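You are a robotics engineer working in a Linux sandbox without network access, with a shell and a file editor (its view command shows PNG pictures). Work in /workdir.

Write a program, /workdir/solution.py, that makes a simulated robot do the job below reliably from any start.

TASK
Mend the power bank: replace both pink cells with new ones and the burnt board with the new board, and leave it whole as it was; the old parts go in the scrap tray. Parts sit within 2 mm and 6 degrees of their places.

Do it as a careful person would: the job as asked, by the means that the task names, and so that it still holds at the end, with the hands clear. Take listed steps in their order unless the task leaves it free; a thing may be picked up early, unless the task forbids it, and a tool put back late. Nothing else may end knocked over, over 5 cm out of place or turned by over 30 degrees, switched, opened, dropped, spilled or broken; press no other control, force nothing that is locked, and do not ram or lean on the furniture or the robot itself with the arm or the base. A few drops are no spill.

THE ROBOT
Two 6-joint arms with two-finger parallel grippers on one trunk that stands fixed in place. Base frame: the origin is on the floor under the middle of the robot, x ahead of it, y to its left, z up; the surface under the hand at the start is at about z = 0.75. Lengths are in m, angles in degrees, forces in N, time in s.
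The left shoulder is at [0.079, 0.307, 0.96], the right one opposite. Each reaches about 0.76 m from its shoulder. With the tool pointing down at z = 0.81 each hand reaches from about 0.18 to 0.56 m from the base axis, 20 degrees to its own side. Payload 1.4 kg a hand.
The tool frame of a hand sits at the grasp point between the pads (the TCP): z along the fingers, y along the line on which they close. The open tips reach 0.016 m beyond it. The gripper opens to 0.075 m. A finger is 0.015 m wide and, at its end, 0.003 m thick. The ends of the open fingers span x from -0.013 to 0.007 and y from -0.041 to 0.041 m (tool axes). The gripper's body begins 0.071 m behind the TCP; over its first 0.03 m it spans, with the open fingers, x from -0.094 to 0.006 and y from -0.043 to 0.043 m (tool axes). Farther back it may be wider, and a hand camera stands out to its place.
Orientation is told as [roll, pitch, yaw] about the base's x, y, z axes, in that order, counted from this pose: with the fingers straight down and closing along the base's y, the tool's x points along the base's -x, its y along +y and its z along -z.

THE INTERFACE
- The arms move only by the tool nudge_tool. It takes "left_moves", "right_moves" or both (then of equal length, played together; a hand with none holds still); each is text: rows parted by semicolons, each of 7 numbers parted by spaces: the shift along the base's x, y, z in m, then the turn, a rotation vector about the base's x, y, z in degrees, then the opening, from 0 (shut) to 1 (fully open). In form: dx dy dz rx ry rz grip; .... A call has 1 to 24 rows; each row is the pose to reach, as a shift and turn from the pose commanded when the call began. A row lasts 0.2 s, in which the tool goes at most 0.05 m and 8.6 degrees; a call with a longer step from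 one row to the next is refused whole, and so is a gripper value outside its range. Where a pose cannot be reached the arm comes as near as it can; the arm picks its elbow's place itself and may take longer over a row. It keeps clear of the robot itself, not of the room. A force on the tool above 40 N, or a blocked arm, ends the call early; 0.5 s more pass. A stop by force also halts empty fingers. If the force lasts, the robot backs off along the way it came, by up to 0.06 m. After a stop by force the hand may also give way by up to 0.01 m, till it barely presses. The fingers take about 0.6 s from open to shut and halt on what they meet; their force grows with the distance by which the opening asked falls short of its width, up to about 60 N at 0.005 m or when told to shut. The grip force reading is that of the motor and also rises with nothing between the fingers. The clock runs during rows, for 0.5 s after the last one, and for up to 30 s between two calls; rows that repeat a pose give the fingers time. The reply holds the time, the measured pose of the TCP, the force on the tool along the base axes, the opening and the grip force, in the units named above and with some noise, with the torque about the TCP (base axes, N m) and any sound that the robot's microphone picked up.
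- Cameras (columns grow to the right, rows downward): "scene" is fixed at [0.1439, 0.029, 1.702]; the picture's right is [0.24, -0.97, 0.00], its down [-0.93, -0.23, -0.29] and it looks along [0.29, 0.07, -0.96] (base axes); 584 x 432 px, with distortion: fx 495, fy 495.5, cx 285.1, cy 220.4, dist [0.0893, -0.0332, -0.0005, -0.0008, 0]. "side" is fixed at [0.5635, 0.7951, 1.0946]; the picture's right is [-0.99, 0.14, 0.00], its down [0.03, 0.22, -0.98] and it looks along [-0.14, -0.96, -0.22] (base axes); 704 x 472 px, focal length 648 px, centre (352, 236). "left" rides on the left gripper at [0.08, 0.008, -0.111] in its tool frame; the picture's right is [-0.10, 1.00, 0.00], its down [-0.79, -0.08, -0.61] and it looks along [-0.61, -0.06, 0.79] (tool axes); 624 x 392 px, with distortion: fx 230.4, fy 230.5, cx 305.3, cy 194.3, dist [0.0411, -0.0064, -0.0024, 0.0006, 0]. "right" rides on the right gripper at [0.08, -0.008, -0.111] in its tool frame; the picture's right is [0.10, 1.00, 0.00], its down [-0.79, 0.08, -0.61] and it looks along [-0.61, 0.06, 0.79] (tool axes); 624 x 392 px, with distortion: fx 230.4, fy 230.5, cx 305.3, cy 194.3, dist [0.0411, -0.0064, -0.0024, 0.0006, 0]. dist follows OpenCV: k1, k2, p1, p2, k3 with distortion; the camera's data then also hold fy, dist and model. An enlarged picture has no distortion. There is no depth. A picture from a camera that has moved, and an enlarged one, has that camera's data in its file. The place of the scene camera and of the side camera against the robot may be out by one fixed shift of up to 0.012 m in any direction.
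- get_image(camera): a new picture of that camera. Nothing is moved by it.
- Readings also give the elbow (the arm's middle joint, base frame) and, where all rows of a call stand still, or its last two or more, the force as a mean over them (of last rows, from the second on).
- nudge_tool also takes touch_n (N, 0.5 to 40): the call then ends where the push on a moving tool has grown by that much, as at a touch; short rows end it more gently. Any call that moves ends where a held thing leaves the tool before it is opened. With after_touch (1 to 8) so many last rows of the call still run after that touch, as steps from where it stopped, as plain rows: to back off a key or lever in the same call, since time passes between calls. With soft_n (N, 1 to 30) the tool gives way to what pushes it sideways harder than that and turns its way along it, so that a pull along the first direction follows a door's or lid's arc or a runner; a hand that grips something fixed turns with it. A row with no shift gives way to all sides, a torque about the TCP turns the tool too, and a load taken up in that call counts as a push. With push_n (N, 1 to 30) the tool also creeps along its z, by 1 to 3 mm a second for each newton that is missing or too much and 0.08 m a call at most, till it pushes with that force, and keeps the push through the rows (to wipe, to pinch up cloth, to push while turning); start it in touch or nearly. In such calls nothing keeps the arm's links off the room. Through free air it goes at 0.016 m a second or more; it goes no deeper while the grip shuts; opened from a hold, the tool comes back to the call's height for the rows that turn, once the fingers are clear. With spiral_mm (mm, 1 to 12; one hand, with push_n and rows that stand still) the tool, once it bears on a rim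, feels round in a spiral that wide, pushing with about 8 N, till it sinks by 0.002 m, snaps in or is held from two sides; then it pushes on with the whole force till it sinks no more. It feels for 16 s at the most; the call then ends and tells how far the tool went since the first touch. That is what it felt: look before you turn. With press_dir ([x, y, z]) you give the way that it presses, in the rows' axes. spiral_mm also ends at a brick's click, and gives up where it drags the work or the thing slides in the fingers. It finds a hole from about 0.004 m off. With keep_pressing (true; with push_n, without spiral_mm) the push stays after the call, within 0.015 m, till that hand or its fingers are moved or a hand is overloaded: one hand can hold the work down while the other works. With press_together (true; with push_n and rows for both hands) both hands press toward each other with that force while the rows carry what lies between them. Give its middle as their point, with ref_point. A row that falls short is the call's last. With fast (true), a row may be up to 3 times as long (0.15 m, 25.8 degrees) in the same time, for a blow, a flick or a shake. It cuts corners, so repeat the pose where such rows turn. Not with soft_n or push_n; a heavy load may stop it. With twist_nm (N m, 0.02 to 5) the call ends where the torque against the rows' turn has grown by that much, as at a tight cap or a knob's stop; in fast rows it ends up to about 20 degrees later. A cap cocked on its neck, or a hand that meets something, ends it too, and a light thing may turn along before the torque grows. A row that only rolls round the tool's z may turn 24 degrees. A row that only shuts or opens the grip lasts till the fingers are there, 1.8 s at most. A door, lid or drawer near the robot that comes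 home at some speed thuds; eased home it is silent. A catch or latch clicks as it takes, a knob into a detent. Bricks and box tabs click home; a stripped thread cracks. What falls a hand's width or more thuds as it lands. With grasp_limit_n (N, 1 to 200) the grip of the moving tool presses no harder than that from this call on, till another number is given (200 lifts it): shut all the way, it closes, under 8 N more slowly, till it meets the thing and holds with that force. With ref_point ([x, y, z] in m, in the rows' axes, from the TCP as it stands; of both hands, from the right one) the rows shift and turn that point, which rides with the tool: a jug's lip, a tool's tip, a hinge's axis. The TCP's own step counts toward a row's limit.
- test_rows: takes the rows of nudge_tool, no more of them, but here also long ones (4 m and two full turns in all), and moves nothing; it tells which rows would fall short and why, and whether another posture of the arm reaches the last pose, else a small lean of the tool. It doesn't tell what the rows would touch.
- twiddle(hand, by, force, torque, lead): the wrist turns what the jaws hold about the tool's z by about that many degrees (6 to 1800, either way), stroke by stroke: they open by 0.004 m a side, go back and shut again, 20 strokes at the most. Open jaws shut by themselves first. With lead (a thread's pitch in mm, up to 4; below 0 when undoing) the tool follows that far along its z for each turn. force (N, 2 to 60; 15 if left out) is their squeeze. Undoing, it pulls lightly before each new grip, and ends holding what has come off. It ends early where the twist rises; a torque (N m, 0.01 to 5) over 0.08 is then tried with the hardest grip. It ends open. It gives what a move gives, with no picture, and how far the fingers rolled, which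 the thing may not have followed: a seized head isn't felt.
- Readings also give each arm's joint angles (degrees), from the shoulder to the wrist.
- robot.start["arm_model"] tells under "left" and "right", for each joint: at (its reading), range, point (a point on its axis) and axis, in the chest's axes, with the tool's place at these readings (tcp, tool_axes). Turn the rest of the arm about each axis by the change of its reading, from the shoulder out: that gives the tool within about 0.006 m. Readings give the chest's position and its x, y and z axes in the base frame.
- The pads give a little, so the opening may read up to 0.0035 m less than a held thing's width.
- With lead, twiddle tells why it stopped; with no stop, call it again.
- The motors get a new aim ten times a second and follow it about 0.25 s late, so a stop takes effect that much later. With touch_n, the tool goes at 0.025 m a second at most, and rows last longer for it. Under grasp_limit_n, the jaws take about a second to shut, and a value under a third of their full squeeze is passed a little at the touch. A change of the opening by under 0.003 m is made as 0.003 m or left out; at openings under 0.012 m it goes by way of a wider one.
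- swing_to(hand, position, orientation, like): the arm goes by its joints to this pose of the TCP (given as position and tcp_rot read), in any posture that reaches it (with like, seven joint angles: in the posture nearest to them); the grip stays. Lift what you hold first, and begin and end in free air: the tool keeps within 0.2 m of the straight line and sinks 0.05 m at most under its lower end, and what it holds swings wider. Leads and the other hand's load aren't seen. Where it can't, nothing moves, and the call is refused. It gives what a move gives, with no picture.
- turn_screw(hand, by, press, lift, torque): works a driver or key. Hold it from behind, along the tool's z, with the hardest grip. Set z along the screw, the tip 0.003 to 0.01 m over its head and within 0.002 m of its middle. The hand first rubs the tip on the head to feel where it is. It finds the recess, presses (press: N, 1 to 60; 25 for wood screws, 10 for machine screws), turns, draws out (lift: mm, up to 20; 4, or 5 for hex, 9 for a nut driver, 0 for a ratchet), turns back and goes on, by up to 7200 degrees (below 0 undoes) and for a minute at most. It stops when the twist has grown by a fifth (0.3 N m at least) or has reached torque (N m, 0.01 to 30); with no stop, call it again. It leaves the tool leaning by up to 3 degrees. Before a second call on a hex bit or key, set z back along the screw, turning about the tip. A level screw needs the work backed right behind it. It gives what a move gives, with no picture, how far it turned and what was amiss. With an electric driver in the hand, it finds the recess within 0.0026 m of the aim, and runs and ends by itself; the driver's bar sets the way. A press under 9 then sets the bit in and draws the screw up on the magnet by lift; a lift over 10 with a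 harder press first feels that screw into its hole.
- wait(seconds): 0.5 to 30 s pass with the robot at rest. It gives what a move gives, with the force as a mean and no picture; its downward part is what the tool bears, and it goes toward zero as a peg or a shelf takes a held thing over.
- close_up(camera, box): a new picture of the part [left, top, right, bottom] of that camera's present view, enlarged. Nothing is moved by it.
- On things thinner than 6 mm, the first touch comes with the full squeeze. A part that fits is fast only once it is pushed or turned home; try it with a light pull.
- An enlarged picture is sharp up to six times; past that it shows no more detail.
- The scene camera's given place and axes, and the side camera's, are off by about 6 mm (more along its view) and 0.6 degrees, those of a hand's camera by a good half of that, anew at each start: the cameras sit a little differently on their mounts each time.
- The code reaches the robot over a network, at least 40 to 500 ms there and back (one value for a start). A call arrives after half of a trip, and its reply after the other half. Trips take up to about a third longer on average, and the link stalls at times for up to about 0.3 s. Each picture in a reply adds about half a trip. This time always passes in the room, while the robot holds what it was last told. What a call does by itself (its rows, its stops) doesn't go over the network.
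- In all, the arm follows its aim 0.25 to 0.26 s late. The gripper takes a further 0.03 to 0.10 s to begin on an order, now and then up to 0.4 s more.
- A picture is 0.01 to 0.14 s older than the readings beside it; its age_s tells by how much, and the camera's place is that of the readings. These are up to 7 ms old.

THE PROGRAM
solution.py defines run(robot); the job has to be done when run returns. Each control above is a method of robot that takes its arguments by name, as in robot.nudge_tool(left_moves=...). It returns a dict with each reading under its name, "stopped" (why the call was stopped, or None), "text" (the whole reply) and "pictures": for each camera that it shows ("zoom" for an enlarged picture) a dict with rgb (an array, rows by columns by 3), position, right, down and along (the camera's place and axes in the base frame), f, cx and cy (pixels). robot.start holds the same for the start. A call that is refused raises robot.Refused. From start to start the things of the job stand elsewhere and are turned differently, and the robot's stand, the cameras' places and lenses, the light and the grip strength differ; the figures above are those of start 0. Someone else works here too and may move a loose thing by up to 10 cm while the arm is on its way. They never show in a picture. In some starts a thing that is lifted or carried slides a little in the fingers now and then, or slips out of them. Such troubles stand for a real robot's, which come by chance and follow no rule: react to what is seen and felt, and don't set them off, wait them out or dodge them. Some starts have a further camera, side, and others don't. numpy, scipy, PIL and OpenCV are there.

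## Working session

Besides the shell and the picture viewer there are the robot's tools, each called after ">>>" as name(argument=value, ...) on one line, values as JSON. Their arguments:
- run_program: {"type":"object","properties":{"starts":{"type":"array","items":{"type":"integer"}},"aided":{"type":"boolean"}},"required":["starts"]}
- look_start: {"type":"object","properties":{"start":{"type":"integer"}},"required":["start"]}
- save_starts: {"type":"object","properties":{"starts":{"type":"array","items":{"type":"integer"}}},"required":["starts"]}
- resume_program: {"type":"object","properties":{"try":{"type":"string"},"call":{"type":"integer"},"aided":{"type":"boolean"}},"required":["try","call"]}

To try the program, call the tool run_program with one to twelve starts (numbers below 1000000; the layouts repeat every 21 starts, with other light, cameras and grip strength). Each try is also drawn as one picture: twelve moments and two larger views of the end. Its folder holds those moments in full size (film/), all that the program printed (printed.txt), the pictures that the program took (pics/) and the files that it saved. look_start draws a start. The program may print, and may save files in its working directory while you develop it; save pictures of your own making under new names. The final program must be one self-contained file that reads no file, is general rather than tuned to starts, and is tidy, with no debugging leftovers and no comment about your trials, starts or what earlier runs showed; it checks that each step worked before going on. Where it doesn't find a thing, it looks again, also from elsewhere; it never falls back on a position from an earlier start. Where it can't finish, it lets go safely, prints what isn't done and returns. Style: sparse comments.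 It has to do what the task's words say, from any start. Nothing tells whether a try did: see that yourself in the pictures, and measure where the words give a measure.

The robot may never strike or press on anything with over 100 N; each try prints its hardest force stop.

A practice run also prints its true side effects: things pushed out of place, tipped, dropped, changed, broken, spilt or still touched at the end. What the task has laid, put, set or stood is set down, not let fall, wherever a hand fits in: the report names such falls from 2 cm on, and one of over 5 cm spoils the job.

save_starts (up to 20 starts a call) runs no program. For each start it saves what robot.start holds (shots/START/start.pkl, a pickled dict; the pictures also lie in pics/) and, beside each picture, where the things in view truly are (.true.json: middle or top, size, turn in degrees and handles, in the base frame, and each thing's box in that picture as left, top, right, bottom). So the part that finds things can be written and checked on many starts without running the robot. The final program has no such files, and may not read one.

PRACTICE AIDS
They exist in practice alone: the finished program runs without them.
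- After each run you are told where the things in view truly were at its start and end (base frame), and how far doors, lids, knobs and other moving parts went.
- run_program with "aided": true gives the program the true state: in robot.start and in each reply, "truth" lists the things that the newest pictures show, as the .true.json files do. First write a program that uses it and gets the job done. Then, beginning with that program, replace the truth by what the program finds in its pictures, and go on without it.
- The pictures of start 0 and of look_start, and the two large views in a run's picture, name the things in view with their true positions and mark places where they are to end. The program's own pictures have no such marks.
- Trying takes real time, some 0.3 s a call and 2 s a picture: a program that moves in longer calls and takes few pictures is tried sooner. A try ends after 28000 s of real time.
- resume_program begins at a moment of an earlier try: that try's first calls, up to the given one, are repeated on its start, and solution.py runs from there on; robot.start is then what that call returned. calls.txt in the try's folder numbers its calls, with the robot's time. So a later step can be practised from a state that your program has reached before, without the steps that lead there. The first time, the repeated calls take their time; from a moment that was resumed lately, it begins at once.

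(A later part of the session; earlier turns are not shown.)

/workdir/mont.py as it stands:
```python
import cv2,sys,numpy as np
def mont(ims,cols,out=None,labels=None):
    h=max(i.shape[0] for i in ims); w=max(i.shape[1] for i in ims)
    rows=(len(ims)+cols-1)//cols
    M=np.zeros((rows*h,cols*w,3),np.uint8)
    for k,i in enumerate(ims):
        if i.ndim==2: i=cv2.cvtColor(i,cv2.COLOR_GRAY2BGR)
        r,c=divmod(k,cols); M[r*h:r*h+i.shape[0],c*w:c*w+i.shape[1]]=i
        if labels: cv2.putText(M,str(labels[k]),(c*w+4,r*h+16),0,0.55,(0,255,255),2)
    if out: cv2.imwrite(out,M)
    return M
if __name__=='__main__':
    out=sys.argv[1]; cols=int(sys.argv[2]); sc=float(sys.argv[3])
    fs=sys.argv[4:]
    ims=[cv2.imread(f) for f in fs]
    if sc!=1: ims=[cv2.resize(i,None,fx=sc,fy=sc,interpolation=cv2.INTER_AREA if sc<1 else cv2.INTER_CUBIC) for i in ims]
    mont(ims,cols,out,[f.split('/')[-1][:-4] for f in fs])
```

```bash
cd /workdir && sed -n 345,530p src/i_job.py
```

```text
    def to_seat(self, part, seat, aside=False):
        return self.carry(part, (self.sight.where(self.case) @ SEATS[seat])[None], seat=seat, aside=aside)

    def lay_aside(self, thing, lean=0):
        """Bring a thing to bare mat nearby; leaning far enough, it drops onto its next face as it is let go."""
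        here, tipped = self.sight.where(thing), turn(1, -lean)
        if lean:
            tipped[2, 3] = -apply(tipped, thing.shape.corners)[:, 2].min()
        poses, costs = self.planner.spots(thing, 1500, lambda poses: 20 * apart(poses, here), 0.03 if lean else 0.01)
        self.carry(thing, poses @ tipped, costs + 20 * apart(poses, here))

    def known(self, *things):
        for thing in things:
            if thing.lost:
                self.find(thing)
                if thing in self.old.values():
                    self.book_scrap(thing)

    def book_scrap(self, part):
        """An old part that lies within the tray's walls is where it belongs."""
        tray, T = self.sight.where(self.tray), self.sight.where(part)
        if outline_gap(T[:3, 3], tray, TRAY.low, TRAY.high) < -5 * MM:
            part.rides(self.tray, inv(tray) @ T)

    def inspect_tray(self):
        """See where the old parts have come to rest; cells roll."""
        for arm in self.arms:
            self.park(arm)
        view = self.sight.overview("scene")
        for part in self.old.values():
            if part.base is self.tray and self.sight.spot(view, part, around(self.sight.where(part), 0.05)):
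                self.book_scrap(part)

    def step(self):
        """Take the next step; False when none is left."""
        load = next((arm.load for arm in self.arms if arm.load), None)
        if load and self.setbacks >= 3:
            self.lay_aside(load)
            return True
        self.known(self.case, self.lid, self.clip)
        seats = [seat for seat in self.old if self.old[seat].base is not self.tray or not self.new[seat].seat]
        fallen = [part for part in self.sight.things
                  if not (part.lost or part.base or part.arm) and self.sight.on_case(part, self.sight.where(part))]
        covers = [part for part in (self.lid, self.clip) if part.arm or part.seat or part in fallen]
        unlatched = self.link.unsnapped > self.empty_seats() and not self.pulled
        loose = [part for part in self.pushable if unlatched and (part is self.lid or not self.lid.seat)]
        if self.station is None and not (load or loose or fallen):
            self.choose_station(seats)
        if loose and not load:
            self.push_again(loose[-1])
        elif self.station is not None:
            if self.carry(self.case, self.station[None]):
                self.station = None
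        elif seats and covers:
            self.to_seat(covers[0], covers[0].kind, aside=True)
        elif seats and self.old[seats[0]].base is not self.tray:
            parts = [self.old[seat] for seat in seats]
            self.known(self.tray, parts[0])
            if parts[0].base is not self.tray:
                self.carry(parts[0], *self.planner.in_tray(parts, self.tray), base=self.tray)
        elif seats:
            self.known(self.new[seats[0]])
            if self.to_seat(self.new[seats[0]], seats[0]):
                self.inspect_tray()
        elif not (self.clip.seat and self.lid.seat):
            part = self.lid if self.clip.seat else self.clip
            if part.shape in FALLEN_GRIPS:
                self.lay_aside(part, 65)
            else:
                self.to_seat(part, part.kind)
        elif self.case.arm or self.case_astray():
            poses = np.array([shifted(self.home, (x, y, 0)) for x, y in itertools.product((0, -0.01, 0.01), repeat=2)])
            if self.carry(self.case, poses, self.room.berth(self.case, poses) + 50 * apart(poses, self.home)):
                self.home = None
        else:
            return False
        return True

    def choose_station(self, seats):
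        """Decide whether the case has to be shifted for the work that is left."""
        pulls = {part.seat: part for part in (self.lid, self.clip, *self.old.values()) if part.seat and seats}
        if pulls:
            self.station = self.planner.station(pulls, 13 if self.lid.seat else 25)
        elif self.setbacks and not self.lid.seat:
            self.station = self.planner.station({"lid": self.lid}, 25)

    def note_home(self):
        """Remember where the case lay before the hands first shifted it."""
        if self.home is None:
            self.home = self.sight.where(self.case)

    def case_astray(self):
        if self.home is None:
            return False
        moved = gap(self.sight.where(self.case), self.home)
        return norm(moved[:2]) > 0.02 or abs(moved[5]) > 12 * DEG

    def trace(self, part, seat):
        """A part that came loose but is not in the hand has fallen back into its seat, or lies elsewhere."""
        part.rides(self.case, SEATS[seat], seat)
        if self.link.unsnapped <= self.empty_seats():
            return
        self.find(part)
        off = gap(self.sight.where(part), self.sight.where(self.case) @ SEATS[seat])
        askew = min(abs(off[5]), math.pi - abs(off[5])) if part is self.clip else abs(off[5])
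        if norm(off[:2]) < 7 * MM and askew < 10 * DEG and part.shape not in FALLEN_GRIPS:
            part.rides(self.case, SEATS[seat], seat)

    def recover(self):
        """After a step that failed: take note of what has fallen, and lift the hands off the work."""
        if self.attempt:
            self.room.shunned.append(self.attempt)
        for arm in self.arms:
            thing = arm.load
            if thing and arm.width < thing.width - 5:
                T = self.sight.where(thing)
                self.sight.note(thing, flat(*T[:2, 3], thing.rest, yaw_of(T)), sigmas(40, 3, 3, 30))
                thing.lost = True
        for arm in self.arms:
            if arm is not self.holder and arm.T[2, 3] < TABLE + 0.07:
                with contextlib.suppress(Trouble):
                    if arm.force[2] < -4:
                        arm.relax()
                    self.rise(arm, 40)
        with contextlib.suppress(Trouble):
            self.let_case_go()
            if self.pulled and not self.pulled[0].arm:
                self.trace(*self.pulled)
            if self.setbacks in (2, 4) and self.watched and not (self.watched.lost or self.watched.arm):
                self.find(self.watched)

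    def work(self):
        failures = 0
        for _ in range(120):
            self.attempt = self.watched = None
            try:
                if not self.step():
                    return
                self.setbacks, self.pulled = 0, None
            except Trouble as trouble:
                print("Setback:", trouble)
                failures += 1
                self.setbacks += 1
                self.recover()
                if failures == PATIENCE or self.setbacks == 7:
                    raise
        raise Trouble("the work does not come to an end")

    def let_go(self, arm):
        """Lay down what a hand still holds: on free mat if that can be done, else right below."""
        for _ in range(3):
            try:
                if arm.load:
                    self.lay_aside(arm.load)
            except Trouble:
                self.recover()
        if arm.load:
            self.put_below(arm)

    def undone(self):
        wants = [(part.base is self.tray, "the %s is not in the scrap tray" % part.name) for part in self.old.values()]
        wants += [(part.seat, "the %s is not in its place" % part.name) for part in (*self.new.values(), self.clip, self.lid)]
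        wants += [(self.link.unsnapped <= self.empty_seats(), "a part was not heard to snap home"),
                  (not self.case_astray(), "the power bank is not back where it lay")]
        return [words for done, words in wants if not done]

    def mend(self):
        try:
            self.survey()
            self.work()
        except Exception as trouble:
            print("Giving up:", trouble)
        for deed, arm in itertools.product((self.let_go, self.park), self.arms):
            with contextlib.suppress(Trouble):
                deed(arm)
        undone = self.undone()
        print("Not done: %s." % "; ".join(undone) if undone else "The power bank is mended.")


def run(robot):
    Job(robot).mend()
```

```bash
cd /workdir && cat src/c_vision.py
```

```text
# ---------------------------------------------------------------- fitting shapes to pictures

class View:
    """A picture and the pose of its camera (x right, y down, z along)."""

    def __init__(self, picture, camera=None):
        self.rgb = np.asarray(picture["rgb"]).astype(np.float32)
        self.camera = camera
        self.T = self.given = camera_pose(picture)
        self.f = np.array([picture["f"], picture.get("fy", picture["f"])], float)
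        self.c = np.array([picture["cx"], picture["cy"]], float)
        self.dist = picture.get("dist")
        self.size = np.array(self.rgb.shape[1::-1])
        self.smooth = {}

    @property
    def eye(self):
        return self.T[:3, 3]

    def project(self, P):
        Q = (np.asarray(P, float) - self.eye) @ self.T[:3, :3]
        u = Q[..., :2] / np.maximum(Q[..., 2:], 1e-3)
        if self.dist is not None:
            k1, k2, p1, p2 = self.dist[:4]
            x, y = u[..., 0], u[..., 1]
            r = x * x + y * y
            s = 1 + k1 * np.minimum(r, 3) + k2 * np.minimum(r, 3) ** 2
            u = np.stack([x * s + 2 * p1 * x * y + p2 * (r + 2 * x * x),
                          y * s + p1 * (r + 2 * y * y) + 2 * p2 * x * y], -1)
        return u * self.f + self.c

    def inside(self, u, margin=0):
        return np.all((u >= margin) & (u <= self.size - 1 - margin), axis=-1)

    def shows(self, P, margin=0):
        return self.inside(self.project(P), margin) & (unit(P - self.eye) @ self.T[:3, 2] > 0.4)

    def sample(self, u, blur=0.0):
        if blur not in self.smooth:
            self.smooth[blur] = cv2.GaussianBlur(self.rgb, (0, 0), blur) if blur else self.rgb
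        grid = np.clip(u, -1, 4000).reshape(len(u), -1, 2).astype(np.float32)
        out = cv2.remap(self.smooth[blur], grid, None, cv2.INTER_LINEAR, borderMode=cv2.BORDER_REPLICATE)
        return out.reshape(u.shape[:-1] + (3,))


def camera_pose(picture):
    u, _, vt = np.linalg.svd(np.c_[picture["right"], picture["down"], picture["along"]])
    return pose(picture["position"], u @ vt)


WIDE, CLOSE = (3.5, 2.2, 1.4, 0.8, 0.6), (1.4, 0.9, 0.6)
LIGHT, DARK = (1 / 3,) * 3, (-1 / 3,) * 3


def edge(a, b, out, colour, step=2.0, weight=1.0):
    """Rows of point, tangent, outward side, colour contrast and weight along a line given in mm."""
    a, b = np.array(a, float), np.array(b, float)
    length = norm(b - a)
    n = max(1, int(length / step))
    t = (np.arange(n)[:, None] + 0.5) / n
    t = 0.5 + (t - 0.5) * max(0.0, 1 - 1.0 / length)
    return np.c_[(a + t * (b - a)) * MM, np.tile(np.r_[unit(b - a), unit(out), colour, weight], (n, 1))]


class Facets:
    """The outline of a convex solid. A shaded one also shows creases, and no edge of a face seen edge-on."""

    def __init__(self, solid, colour, step=2.0, weight=1.0, shaded=False, skip=()):
        self.shaded, self.middle = shaded, solid.corners.mean(0)
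        on = np.abs(solid.corners @ solid.planes[:, :3].T + solid.planes[:, 3]) < 0.01 * MM
        names = ["xXyYzZ"[2 * np.abs(n).argmax() + (n.sum() > 0)] if np.abs(n).max() > 0.99 else ""
                 for n in solid.planes[:, :3]]
        self.edges = []
        for pair in itertools.combinations(range(len(names)), 2):
            ends = solid.corners[on[:, pair].all(1)] / MM
            if len(ends) < 2 or any(set(word) <= {names[i] for i in pair} for word in skip):
                continue
            planes, along = solid.planes[list(pair)], unit(ends[-1] - ends[0])
            depths = [np.linalg.norm(np.cross(solid.corners[on[:, i]] - ends[0] * MM, along), axis=1).max() for i in pair]
            line = ends[0], ends[-1], planes[:, :3].sum(0)
            self.edges.append((planes, np.array(depths), edge(*line, colour, step, weight),
                               edge(*line, LIGHT, step, -0.5 * weight)))

    def rows(self, eye, focal):
        scale = focal / np.square(eye - self.middle).sum()
        lines = []
        for planes, depths, outline, crease in self.edges:
            widths = (planes[:, :3] @ eye + planes[:, 3]) * depths * scale
            if self.shaded and any(1 < w < 4 for w in widths):
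                continue
            if (widths[0] > 0) != (widths[1] > 0):
                lines.append(outline)
            elif self.shaded and widths.min() > 1:
                lines.append(crease)
        return lines


class Drum:
    """The outline of a cylinder along x; bands are (from, to, colour) in mm, rings (x, side, colour)."""

    def __init__(self, radius, bands, rings, centre=(0, 0)):
        self.radius, self.bands, self.rings, self.centre = radius, bands, rings, np.array([0.0, *centre])
        self.ends = {-1: bands[0][0], 1: bands[-1][1]}

    def rows(self, eye, focal):
        e, r = eye / MM - self.centre, self.radius
        towards, half = math.atan2(e[2], e[1]), math.acos(min(1.0, r / math.hypot(e[1], e[2])))
        lines = []
        for a in (towards - half, towards + half):
            out = np.array([0, math.cos(a), math.sin(a)])
            for start, end, colour in self.bands:
                lines.append(edge(self.centre + r * out + (start, 0, 0), self.centre + r * out + (end, 0, 0),
                                  out, colour))
        for x, side, colour in self.rings:
            facing = x == self.ends[side] and side * (e[0] - x) > 0
            a = towards + (math.pi + np.linspace(-1, 1, 16) * (math.pi - half) * 0.9 if facing
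                           else np.linspace(-1, 1, 14) * half * 0.85)
            out = np.c_[0 * a, np.cos(a), np.sin(a)]
            lines.append(np.c_[(self.centre + r * out + (x, 0, 0)) * MM, np.cross((1, 0, 0), out),
                               out * facing + (side, 0, 0), np.tile(np.r_[colour, 1.5], (len(a), 1))])
        return lines


class Marks:
    """Lines that stay where they are from any side; with facing, they count only when seen from that side."""

    def __init__(self, *lines, facing=None):
        self.lines, self.facing = list(lines), facing

    def rows(self, eye, focal):
        if self.facing is not None and unit(eye - self.lines[0][0, :3]) @ self.facing < 0.25:
            return []
        return self.lines


def patch(points, colour, step=2.0, weight=1.0, facing=None):
    """The border of a flat convex mark, from its corners in mm."""
    P = np.array(points, float)
    lines = []
    for a, b in zip(P, np.roll(P, -1, 0)):
        out, along = a - P.mean(0), unit(b - a)
        lines.append(edge(a, b, out - (out @ along) * along, colour, step, weight))
    return Marks(*lines, facing=facing)


def oblong(x, y, z):
    return [(x[0], y[0], z), (x[1], y[0], z), (x[1], y[1], z), (x[0], y[1], z)]


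class Placed:
    """A shape as a part of a larger one."""

    def __init__(self, shape, T):
        self.shape, self.T = shape, T

    def rows(self, eye, focal):
        rows = self.shape.rows(apply(inv(self.T), eye), focal).copy()
        rows[:, :9] = (rows[:, :9].reshape(-1, 3, 3) @ self.T[:3, :3].T).reshape(-1, 9)
        rows[:, :3] += self.T[:3, 3]
        return [rows]


class Shape:
    """Outlines to fit, solids that hide, and paint: (hue, x span, y span) in mm as seen from above."""

    def __init__(self, parts, solids, paint=(), bulk=None):
        self.parts, self.solids, self.paint = parts, solids, list(paint)
        self.corners = np.vstack([solid.corners for solid in solids])
        self.low, self.high = self.corners.min(0), self.corners.max(0)
        self.bulk = [(solid.corners.min(0), solid.corners.max(0)) for solid in bulk] if bulk else [(self.low, self.high)]

    def rows(self, eye, focal):
        return np.vstack([np.zeros((0, 13))] + [r for part in self.parts for r in part.rows(eye, focal)])

    def outline(self, view, T, hidden_by=()):
        eye = apply(inv(T), view.eye)
        rows = self.rows(eye, view.f[0])
        keep = np.ones(len(rows), bool)
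        for solid in self.solids:
            keep &= ~solid.hides(eye, rows[:, :3] + 0.3 * MM * rows[:, 6:9], 0.8 * MM)
        P = apply(T, rows[:, :3])
        for solid in hidden_by:
            keep &= ~solid.hides(view.eye, P)
        return rows[keep & view.inside(view.project(P), 4)]

    def at(self, T, grow=0.0):
        return [solid.at(T, grow) for solid in self.solids]

    def joined(self, others):
        """This shape with others, given as (shape, pose), fixed to it."""
        return Shape(self.parts + [Placed(*other) for other in others],
                     self.solids + [solid for shape, T in others for solid in shape.at(T)],
                     self.paint + [(hue, np.add(x, T[0, 3] / MM), np.add(y, T[1, 3] / MM))
                                   for shape, T in others for hue, x, y in shape.paint])


def edge_normals(view, T, rows):
    P = apply(T, rows[:, :3])
    u = view.project(P)
    along = unit(view.project(P + 1e-4 * rows[:, 3:6] @ T[:3, :3].T) - u)
    n = np.c_[-along[:, 1], along[:, 0]]
    out = view.project(P + 1e-4 * rows[:, 6:9] @ T[:3, :3].T) - u
    return u, along, n * np.where((n * out).sum(1) < 0, -1, 1)[:, None]


def pixel_motion(view, T, rows):
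    """How each point moves in the picture for a small shift and turn of the shape."""
    P = apply(T, rows[:, :3])
    u = view.project(P)
    D = np.stack([(view.project(P + 1e-5 * e) - u) / 1e-5 for e in np.eye(3)], -1)
    return np.concatenate([D, np.cross((P - T[:3, 3])[:, None], D)], -1)


def contrast(inner, outer, rows):
    """Relative step in the wanted colour from outside to inside; weight below 0 takes either sign."""
    shape = (len(rows),) + (1,) * (inner.ndim - 2)
    step = ((inner - outer) * rows[:, 9:12].reshape(shape + (3,))).sum(-1)
    step = np.where(rows[:, 12].reshape(shape) < 0, np.abs(step), step)
    return step, step / ((inner + outer).mean(-1) / 2 + 25)


def search(view, shape, T, hidden_by, reach, swing, count):
    """The few level shifts and turns of the shape at which its outline matches best."""
    rows = shape.outline(view, T, hidden_by)
    if len(rows) < 8:
        return [T]
    rows = rows[np.linspace(0, len(rows) - 1, min(len(rows), 170)).astype(int)]
    centre = apply(T, rows[:, :3]).mean(0)
    u, _, n = edge_normals(view, T, rows)
    J = pixel_motion(view, T, rows)
    pivot = lever(T[:3, 3] - centre)
    scale = view.f[0] / norm(centre - view.eye)
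    step = max(1.2 / scale, 0.45 * MM, reach / 10)
    arm = max(np.linalg.norm(apply(T, rows[:, :3]) - centre, axis=1).max(), 0.01)
    shifts = np.arange(-round(reach / step), round(reach / step) + 1) * step
    half = min(9, round(swing * DEG * arm / step / 1.3))
    turns = np.linspace(-swing, swing, 2 * half + 1) * DEG if half else np.zeros(1)
    grid = np.array([(x, y, 0, 0, 0, a) for x in shifts for y in shifts for a in turns]) @ pivot.T
    at = u[:, None] + (J @ grid.T).transpose(0, 2, 1)
    width = round(max(1.2, 0.7 * step * scale), 1)
    _, c = contrast(view.sample(at - width * n[:, None], width * 0.7),
                    view.sample(at + width * n[:, None], width * 0.7), rows)
    score = (np.abs(rows[:, 12]) @ (c / (np.abs(c) + 0.25))).reshape(len(shifts), len(shifts), -1)
    peaks = np.flatnonzero(score == ndimage.maximum_filter(score, 3))
    return [nudged(T, grid[i]) for i in peaks[np.argsort(-score.ravel()[peaks])[:count]]]


def find_edges(view, T, rows, reach):
    """For each outline point: its normal, the pixel where the edge is, and how clear it is."""
    u, along, n = edge_normals(view, T, rows)
    s = np.arange(-reach - 2, reach + 2.1, 0.5)
    t = np.linspace(-2, 2, 5)
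    at = u[:, None, None] + s[None, :, None, None] * n[:, None, None] + t[None, None, :, None] * along[:, None, None]
    profile = view.sample(at, 0.7).mean(2)
    step, c = contrast(profile[:, :-4], profile[:, 4:], rows)
    s = s[2:-2]
    peak = np.zeros_like(step, bool)
    peak[:, 1:-1] = (step[:, 1:-1] >= step[:, :-2]) & (step[:, 1:-1] > step[:, 2:]) & (step[:, 1:-1] > 0)
    merit = np.where(peak, np.sqrt(np.abs(c)) * np.exp(-0.5 * (s / reach) ** 2), 0)
    k = np.clip(merit.argmax(1), 1, len(s) - 2)
    i = np.arange(len(rows))
    a, b, d = step[i, k - 1], step[i, k], step[i, k + 1]
    offset = s[k] + 0.5 * np.clip((a - d) / np.minimum(2 * (a - 2 * b + d), -1e-6), -0.5, 0.5)
    clear = np.where(merit[i, k] > 0, np.clip((c[i, k] - 0.025) / 0.12, 0, 1), 0)
    return n, u + offset[:, None] * n, clear


class Fit:
    def __init__(self, T, info=None, share=0.0, count=0, merit=-1.0):
        self.T, self.share, self.count, self.merit = T, share, count, merit
        self.info = np.zeros((6, 6)) if info is None else info


def spread(shift, height, tilt, yaw):
    """Information matrix of a pose known within these mm and degrees."""
    return np.diag(sigmas(shift, height, tilt, yaw) ** -2)


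def refine(view, shape, T, anchor, prior, hidden_by, rounds):
    """Draw the outline onto the nearest edges, looking for them within so many mm in each round."""
    scale = view.f[0] * MM / norm(T[:3, 3] - view.eye)
    for i, reach in enumerate(rounds):
        if i < 2:
            rows = shape.outline(view, T, hidden_by)
        if len(rows) < 8:
            return Fit(T)
        width = max(2.5, round(reach * scale))
        n, found, clear = find_edges(view, T, rows, width)
        J = np.einsum("ni,nij->nj", n, pixel_motion(view, T, rows))
        weight = np.abs(rows[:, 12])
        miss = (n * (found - view.project(apply(T, rows[:, :3])))).sum(1)
        step, pull = np.zeros(6), prior @ gap(anchor, T)
        for tolerance in width * np.array([0.9, 0.6, 0.45, 0.4]):
            w = clear * weight / (0.8 + 0.1 * width) ** 2 / (1 + ((miss - J @ step) / tolerance) ** 2) ** 2
            info = (J * w[:, None]).T @ J
            step = np.linalg.solve(info + prior, J.T @ (w * miss) + pull)
        T, miss = nudged(T, step), np.abs(miss - J @ step) / max(1.3, 0.4 * scale)
    good = (miss < 1) & (clear > 0.3)
    merit = (weight * clear / (1 + miss ** 4)).sum() / (weight.sum() + 10)
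    return Fit(T, info, float(weight[good].sum() / weight.sum()), int(good.sum()), float(merit))


def fit(view, shape, T, prior, hidden_by=(), reach=3 * MM, swing=3.0, depth=0.0):
    """The pose near T at which a shape best matches the edges in the picture."""
    def best(start, reach, swing, rounds):
        starts = search(view, shape, start, hidden_by, reach, swing, 4)
        return max((refine(view, shape, S, T, prior, hidden_by, rounds) for S in starts), key=lambda f: f.merit)

    if reach <= 4 * MM:
        return best(T, reach, swing, CLOSE)
    nearer = unit(view.eye - T[:3, 3]) * depth
    rough = max((best(shifted(T, k * nearer), reach, swing, WIDE) for k in ((0, 1, -1) if depth else (0,))),
                key=lambda f: f.merit)
    return max(rough, best(rough.T, 3 * MM, min(swing, 3.0), CLOSE), key=lambda f: f.merit)
```

```bash
cd /workdir && cat src/d_shapes.py src/e_colour.py; sed -n 1,200p runs/058_start134/log.txt | cut -c1-170 | grep -n "held:\|Setback\|DROP\|MOVED" | head -30; grep -n "f35[0-9]\|f18[5-9]\|f19[0-5]" runs/058_start134/log.txt | cut -c1-170
```

```text
# ---------------------------------------------------------------- what the things look like (mm)

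TABLE = 0.75
PINK, RED, GREEN = (0.8, -0.3, 0.0), (1.0, -0.5, -0.5), (-0.6, 1.0, -0.4)
YELLOW, BLUE, BROWN = (0.3, 0.7, -1.0), (-1.0, 0.0, 1.0), (0.9, 0.3, -0.8)


def both(make):
    return [make(1), make(-1)]


def span(a, b, side):
    return tuple(sorted((a * side, b * side)))


@functools.lru_cache(None)
def finger_shape(width):
    front = np.array([(4.1, 2.67, 16), (4.57, 7.57, -12.1), (4.96, 18.95, -40)])
    back = np.array([(-6.1, 0, 16), (-19.1, 0, 1.6), (-31.2, 0, -18)])
    lines, solids = [], []
    for s in (1, -1):
        def put(P):
            return (np.asarray(P, float) + (0, width / 2, 0)) * (1, s, 1)
        for i in (0, 1):
            lines.append(edge(*put(front[i:i + 2]), (0, s, 0), DARK, 1.5))
            if width > 40:
                lines.append(edge(*put(back[i:i + 2]), (0, -s, 0), DARK, 1.5, 0.5))
        lines.append(edge(*put([(4.1, 0, 16), (4.1, 1.6, 16)]), (0.7, 0, 0.7), DARK, 0.4, 2))
        for ends in (((16, -6, 2.7), (-12, -34, 7.6)), ((-12, -34, 7.6), (-62, -96, 27))):
            solids.append(Solid(put([(x, y, z) for z, rear, thick in ends for x in (5, rear) for y in (0, thick)]) * MM))
    solids.append(block((-96, 12), (-50, 50), (-200, -68)))
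    return Shape([Marks(*lines)], solids)


def cell_shape(colour, band, hue):
    drum = Drum(9, [(-31.7, 23.6, colour), (23.6, 31, RED)], [(-31.7, -1, colour), (23.6, 1, band), (31, 1, RED)])
    return Shape([drum], [rod((-31.7, 31), 8.8)], [(hue, (-31, 23), (-8, 8)), ("red", (24, 32), (-8, 8))])


def board_shape(card, hue):
    plate = block((-10.5, 10.5), (-22.5, 22.5), (0, 1.8))
    shells = both(lambda s: block((-10.7, 2.6), span(8.4, 21.2, s), (1.8, 7.8)))
    parts = [Facets(plate, card, 1.5)] + [Facets(solid, LIGHT, 1.5, skip=("z", "x")) for solid in shells]
    parts += both(lambda s: patch([(-10.7, y * s, z) for y, z in ((8.9, 2.2), (20.7, 2.2), (20.7, 6.9), (8.9, 6.9))], DARK, 1.5))
    chips = [block((3, 10), (-3.5, 3.5), (1.6, 6)), block((-11, -5), (-4, 4), (1.6, 4.5))]
    paint = [(hue, (3, 10.5), (-22, 22)), (hue, (-5, 3), (-8, 8))] + both(lambda s: ("pale", (-10, 2), span(9, 21, s)))
    return Shape(parts, [plate] + chips + shells, paint)


def case_shape():
    profile = np.array([(32.7, 2), (36.5, 2), (36.5, 17.7), (34.1, 17.7), (32.7, 15.5)])
    parts = [patch(oblong((42.6, 60.2), (-21.6, 21.6), 26.5), LIGHT, 2.0, -0.5),
             patch([(-64.7, y, z) for y, z in ((-28.5, 0), (28.5, 0), (28.5, 8), (-28.5, 8))], DARK, 1.5, facing=(-1, 0, 0))]
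    parts += both(lambda s: patch([(x, 28.5 * s, z) for x, z in ((-64.7, 0), (38, 0), (38, 8), (-64.7, 8))], DARK, 3.0, 0.7,
                                  facing=(0, s, 0)))
    solids = [block((-64.5, -62.5), (-28, 28), (0, 8)), block((-64.5, 38), (-28, 28), (0, 2)),
              prism([(38, 0), (66, 0), (66, 24), (63, 26.4), (41, 26.4), (38, 24)], (-28.5, 28.5))]
    for y in (16, -16):
        plus, minus = (prism(profile * (s, 1), (y - 6, y + 6)) for s in (1, -1))
        solids += [plus, minus, block((-64.5, 38), span(26.4, 28.3, y / 16), (0, 8))]
        parts += [Facets(plus, RED, 1.2, skip=("z",)), Facets(prism(profile[2:] * (-1, 1), (y - 6, y + 6)), LIGHT, 0.7),
                  patch(oblong((-22.5, -17.9), (y + 1, y + 4.6), 3.2), LIGHT, 1.0),
                  patch(oblong((20.6, 22.6), (y - 4.5, y + 4.5), 3.2), RED, 1.0)]
    return Shape(parts, solids, [("dark", (39, 66), (-28, 28))])


def clip_shape():
    plate, stem = block((-6.7, 6.7), (-25.1, 25.1), (12.4, 13.9)), block((-6.8, 6.8), (-5.3, 5.3), (0, 12.4))
    lips = both(lambda s: block((-6.7, 6.7), span(23.8, 25.1, s), (9.4, 12.4)))
    return Shape([Facets(plate, YELLOW, 1.5)] + [Facets(solid, YELLOW, 1.5, skip=("Z",)) for solid in [stem] + lips],
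                 [plate, stem] + lips, [("yellow", (-6.7, 6.7), (-25, 25))])


def toppled(shape, quarters, paint):
    """A shape that has fallen over by so many quarter turns about y."""
    T = turn(1, 90 * quarters)
    corners = apply(T, shape.corners)
    T = shifted(T, (-(corners[:, 0].min() + corners[:, 0].max()) / 2, 0, -corners[:, 2].min()))
    return Shape([Placed(shape, T)], shape.at(T), paint)


def lid_shape():
    body = block((-51.7, 51.7), (-28.7, 28.7), (0, 17.6))
    return Shape([Facets(body, LIGHT, shaded=True, skip=("xz", "Xz")),
                  patch([(38, -8.2, 17.6), (38, 8.2, 17.6), (48, 0, 17.6)], DARK, 1.5)],
                 [body], [("white", (-51, 51), (-28, 28))])


def tray_shape():
    walls = (both(lambda s: block(span(45.5, 50, s), (-62.5, 62.5), (0, 30)))
             + both(lambda s: block((-50, 50), span(58, 62.5, s), (0, 30))))
    body = block((-50, 50), (-62.5, 62.5), (0, 30))
    return Shape([Facets(body, RED, 3.0, skip=("xy", "xY", "Xy", "XY"))], walls, [("red", (-50, 50), (-62, 62))], walls)


CASE, CLIP, LID, TRAY = case_shape(), clip_shape(), lid_shape(), tray_shape()
CLIP_ON_SIDE = toppled(CLIP, 1, [("yellow", (-7, 5), (-5, 5)), ("yellow", (5.5, 7), (-25, 25))])
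CLIP_ON_BACK = toppled(CLIP, 2, [("yellow", (-6.7, 6.7), (-5, 5))])
CLIPS = CLIP, CLIP_ON_SIDE, CLIP_ON_BACK
OLD_CELL, NEW_CELL = cell_shape(PINK, (0, 0.3, 0.7), "pink"), cell_shape(GREEN, (-0.7, 0.7, 0), "green")
OLD_BOARD, NEW_BOARD = board_shape(BROWN, "brown"), board_shape(BLUE, "navy")
SEATS = {"lid": pose((-0.0139, 0, 0.0087)), "clip": pose((0, 0, 0.0098)), "board": pose((-0.0504, 0, 0.0087)),
         "left cell": pose((0.0002, 0.016, 0.0129)), "right cell": pose((0.0002, -0.016, 0.0129))}


# ---------------------------------------------------------------- spotting things by their colours

HUES = {
    "green": lambda r, b, light: ramp(np.minimum(-r, -b), 0.1, 0.35),
    "red": lambda r, b, light: ramp(np.minimum(r, r - b), 0.35, 0.7),
    "pink": lambda r, b, light: ramp(np.minimum(r, r + b + 0.08), 0.1, 0.22) * ramp(light, -0.2, 0.15) * ramp(r, 0.8, 0.6),
    "yellow": lambda r, b, light: ramp(-b - r, 0.25, 0.55) * ramp(r, -0.2, 0.0),
    "blue": lambda r, b, light: ramp(b - r, 0.05, 0.5) * ramp(b, -0.05, 0.15),
    "navy": lambda r, b, light: ramp(b - r, 0.05, 0.4) * ramp(b, -0.05, 0.15) * ramp(light, 0.8, 0.35),
    "brown": lambda r, b, light: ramp(-b, 0.17, 0.35) * ramp(r, -0.1, 0.05) * ramp(light, 0.6, 0.3),
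    "white": lambda r, b, light: ramp(light, 0.3, 0.6) * ramp(np.hypot(r - 0.06, b + 0.12), 0.25, 0.15),
    "pale": lambda r, b, light: ramp(light, 0.05, 0.45),
    "dark": lambda r, b, light: ramp(-light, 0.1, 0.4),
}


def tones(rgb):
    """Redness, blueness and lightness, on log scales."""
    r, g, b = np.moveaxis(np.log(rgb + 6), -1, 0)
    return np.stack([r - g, b - g, (r + g + b) / 3], -1)


def usual_tone(samples):
    """The commonest tone among the darker samples: that of the bench mat."""
    dim = samples[samples[:, 2] <= np.percentile(samples[:, 2], 75)]
    dim = dim[::1 + len(dim) // 1500]
    near = np.linalg.norm(dim[:, None, :2] - dim[:, :2], axis=-1) < 0.035
    return np.median(dim[near[near.sum(1).argmax()]], 0)


def hue_at(view, hue, P):
    """How much of a hue a view shows at a grid of points."""
    tone = tones(view.sample(view.project(P), 0.6)) - view.mat
    return (HUES[hue](*np.moveaxis(tone, -1, 0)) * view.shows(P)).astype(np.float32)


def grid(x, y, z, step):
    X, Y = np.meshgrid(np.arange(*x, step), np.arange(*y, step), indexing="ij")
    return np.stack([X, Y, np.full_like(X, z)], -1)


def stencil(paint, yaw, step, alone):
    """Weights that favour a hue on these patches and, with alone, its absence round them."""
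    half = math.ceil((max(math.hypot(np.abs(x).max(), np.abs(y).max()) for _, x, y in paint) + 7) * MM / step)
    P = grid(*[(-half * step, (half + 0.5) * step)] * 2, 0.0, step) @ turn(2, yaw)[:3, :3] / MM
    out = np.min([np.maximum(np.abs(P[..., 0] - np.mean(x)) - np.ptp(x) / 2, np.abs(P[..., 1] - np.mean(y)) - np.ptp(y) / 2)
                  for _, x, y in paint], axis=0)
    inner, ring = ramp(out, 1, -1), ramp(np.abs(out - 4.5), 3.5, 2)
    return (inner / inner.sum() - alone * ring / ring.sum()).astype(np.float32)


def hue_shares(shape):
    areas = {}
    for hue, x, y in shape.paint:
        areas[hue] = areas.get(hue, 0) + np.ptp(x) * np.ptp(y)
    return {hue: area ** 0.5 / sum(a ** 0.5 for a in areas.values()) for hue, area in areas.items()}


def reversals(shape):
    """Half turns that a shape may be mistaken by: about its middle, and about its largest patch."""
    _, x, y = max(shape.paint, key=lambda patch: np.ptp(patch[1]) * np.ptp(patch[2]))
    return [turn(2, 180)] + ([flat(sum(x) * MM, sum(y) * MM, 0, 180)] if abs(sum(x)) > 20 else [])


def candidates(view, shape, z, window, count=14):
    """The level poses in a window of the bench at which a view shows a shape's colours best."""
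    step = 2 * MM if norm(shape.high - shape.low) < 0.09 else 3 * MM
    P = grid(*window, z + 0.8 * shape.high[2], step)
    yaws = np.arange(0, 360, 10)
    score = np.ones((len(yaws),) + P.shape[:2], np.float32)
    shares = hue_shares(shape)
    for hue, share in shares.items():
        image, paint = hue_at(view, hue, P), [p for p in shape.paint if p[0] == hue]
        main = hue == max(shares, key=shares.get)
        for i, yaw in enumerate(yaws):
            match = cv2.filter2D(image, -1, stencil(paint, yaw, step, main), borderType=cv2.BORDER_CONSTANT)
            score[i] *= (np.maximum(match, 0) + (0 if main else 0.1)) ** share
    tops = np.argwhere((score == ndimage.maximum_filter(score, (9, 9, 9), mode=("wrap", "nearest", "nearest"))) & (score > 0.22))
    tops = tops[np.argsort(-score[tuple(tops.T)])[:count]]
    return [flat(*P[i, j, :2], z, yaws[k]) for k, i, j in tops]


def painted(view, shape, T):
    """How well a view bears out a shape's paint at T."""
    total, shares = 1.0, hue_shares(shape)
    for hue, share in shares.items():
        P = np.vstack([grid(np.multiply(x, MM), np.multiply(y, MM), 0.7 * shape.high[2], 1.5 * MM).reshape(-1, 3)
                       for name, x, y in shape.paint if name == hue])
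        total *= max(hue_at(view, hue, apply(T, P)[None]).mean(), 0.25 * (share < max(shares.values()))) ** share
    return total


def bottle_votes(view, ground):
    """For each place on the bench: how much a bottle's label, blue over green, shows above it."""
    towards = np.arctan2(*np.moveaxis((view.eye - ground)[..., 1::-1], -1, 0))
    votes = 0
    for a in np.linspace(-0.9, 0.9, 7):
        P = ground + 0.04 * np.stack([np.cos(towards + a), np.sin(towards + a), 0 * towards], -1)
        votes += np.minimum(hue_at(view, "blue", P + 0.193 * UP), hue_at(view, "green", P + 0.168 * UP)) / 7
    return votes
34:    f28 l held:power bank 0.89 177 [-0.4 -0.6 -0.5 0.2 0.1 -0.3]
66:    f39 l held:lid 0.90 170 [-0.2 -0.8 -0.7 0.1 0.3 0. ]
97:    f49 l held:cell clip 0.82 92 [-0.3 -0.8 0.2 -0.7 0.2 0.1]
125:    f58 l held:pink cell 0.77 59 [ 0.1 -0.9 -0.6 0.1 -0. -0.6]
128:    f59 l held:pink cell 0.59 43 [ 0.1 -1.1 -0.7 -0.1 -0. -0.7]
130:    f61 l held:pink cell 0.66 44 [ 0.2 0.5 -0.4 -0.2 -0.1 -0.6]
143:    f67 l held:new cell 0.88 62 [ 0.5 0. -0.4 -0.1 -0.1 -0.8]
146:    f68 l held:new cell 0.84 60 [-0.4 -1.4 -1.5 -0.6 0.2 -0.6]
148:    f70 l held:new cell 0.86 61 [-0.1 -0.8 -1.8 -0.9 0.2 -0.4]
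150:    f72 l held:new cell 0.85 59 [-0.6 -1.1 -1.4 -1.1 0.2 -0.5]
152:    f74 l held:new cell 0.86 60 [-0.5 -1.2 -1.9 -0.9 0.2 -0.6]
185:    f87 l held:pink cell 0.76 60 [ 0.2 0.6 0.3 0.4 -0.1 -0.2]
391:    f185 l m:power bank 0.79 412 [ 2.3 0.3 -0.2 -0. 0. 0.3]
392:    f186 l held:cell clip 0.83 99 [ 0.2 0.6 -0.1 -0.2 -0.2 0.1]
393:    f187 l m:power bank 0.81 487 [ 0.3 0.3 -0.9 -0.1 0.3 0.1]
394:    f188 l held:cell clip 0.80 97 [-0. 0.6 -0.4 -0.7 -0.2 0.4]
395:    f189 l m:power bank 0.80 453 [-1.2 -0.9 -0.4 -0. 0. -0.2]
396:    f190 l held:cell clip 0.71 81 [ 0.4 -1.1 -0.2 5.5 -1.3 0.1]
397:    f191 l m:power bank 0.78 419 [-0.5 -0.9 -0.9 0.1 -0. -0.2]
403:    f192 l held:cell clip 0.69 94 [-0.9 -0.1 0.1 0.5 -0.2 0.5]
404:    f193 l m:power bank 0.76 432 [-1.2 0.3 -0.5 -0. 0. 0.5]
405:    f194 l held:cell clip 0.69 94 [-0.5 0.3 0.1 0.4 -0.2 0.8]
406:    f195 l m:power bank 0.75 423 [-0.2 -0.2 -0.2 -0.1 -0.1 0. ]
651:    f350 l m:lid 0.93 198 [ 2.2 2.4 -3.5 -0.2 1.1 -0.1]
653:    f351 l m:lid 0.90 192 [ 0.2 0.5 -2. -0.2 0.8 0.1]
654:    f352 l m:lid 0.88 189 [-0.1 0.1 -1.2 -0.1 0.6 -0. ]
661:    f353 l trial:lid 0.77 167 [-0.9 -1.6 -2.7 1.7 -0.3 4.3]
662:    f354 l trial:lid 0.82 174 [ 0.7 -0.2 -3.4 0.1 1.1 4.2]
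663:    f355 l trial:lid 0.82 174 [ 0.7 -0.2 -3.4 0.1 1.1 4.2]
666:    f356 l m:lid 0.81 174 [ 0.2 1. -1.9 -0.3 0.4 0.1]
667:    f357 l m:lid 0.81 174 [ 0.1 0.4 -1.2 -0. 0.2 -0.1]
668:    f358 l m:lid 0.81 173 [ 0.1 0.1 -1. -0.1 0.1 0. ]
669:    f359 l m:lid 0.81 173 [-0. -0.3 -0.3 0. 0. 0. ]
```

```bash
cd /workdir && cat fm.py | head -30; python3 fm.py 058_start134 2 0.9 188 190 353 354 && sed -n 645,672p runs/058_start134/log.txt | cut -c1-200
```

```text
import sys,cv2
from mont import mont
run=sys.argv[1]; cols=int(sys.argv[2]); sc=float(sys.argv[3]); ids=[]
for a in sys.argv[4:]:
    if '-' in a: x,y=a.split('-'); ids+=range(int(x),int(y)+1)
    else: ids.append(int(a))
ims=[cv2.imread(f'runs/{run}/f{i:04d}.jpg') for i in ids]
mont([cv2.resize(i,(int(624*sc),int(i.shape[0]*624*sc/i.shape[1])),interpolation=cv2.INTER_AREA) for i in ims if i is not None],cols,'v/a.png')
    f348 l m:power bank 0.78 540 [ 0.6 0.3 1.1 0.2 0.3 -0. ]
   TRUE [-0.  0.  0.] yaw 0 tilt 0
PICK_UP c914 lid [left cost 0.0 A tilt -18 roll 0/0 last [380. -67.] -99]
  way left cost 0.0 top 82
    wait
    f349 l m:lid 0.76 166 [ 0.4 2.4 -3.1 1.3 -0.2 0.3]
    f350 l m:lid 0.93 198 [ 2.2 2.4 -3.5 -0.2 1.1 -0.1]
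    surprise lid [4.8 4.8 0. 0. 0. 1.5]
    f351 l m:lid 0.90 192 [ 0.2 0.5 -2. -0.2 0.8 0.1]
    f352 l m:lid 0.88 189 [-0.1 0.1 -1.2 -0.1 0.6 -0. ]
  down [-0.1 0.6 -0.9 0.2 0. -0.1] q [ 14. 48. 85. 42. 105. 56.] F [ 0.3 -0.1 -2.1]
  grip 0 -> 57.4
  ** DROP at 23
  !! c935 the lid slipped (sabotage)
RECOVER c935
FIND c936 lid
    f353 l trial:lid 0.77 167 [-0.9 -1.6 -2.7 1.7 -0.3 4.3]
    f354 l trial:lid 0.82 174 [ 0.7 -0.2 -3.4 0.1 1.1 4.2]
    f355 l trial:lid 0.82 174 [ 0.7 -0.2 -3.4 0.1 1.1 4.2]
PICK_UP c938 lid [left cost 13.7 B tilt 0 roll 0/0 mat [480. 220.] 75]
  way left cost 0.0 top 82
    f356 l m:lid 0.81 174 [ 0.2 1. -1.9 -0.3 0.4 0.1]
    f357 l m:lid 0.81 174 [ 0.1 0.4 -1.2 -0. 0.2 -0.1]
    f358 l m:lid 0.81 173 [ 0.1 0.1 -1. -0.1 0.1 0. ]
    f359 l m:lid 0.81 173 [-0. -0.3 -0.3 0. 0. 0. ]
  down [-0.2 0.4 0.9 -0.1 0.2 0.1] q [ 8. 57. 68. 60. 88. 51.] F [ 0.2 0.1 -0.7]
  grip 0 -> 57.4
    f360 l held:lid 0.67 128 [ 0.5 0.2 -1.3 0.2 0.2 -0.1]
```

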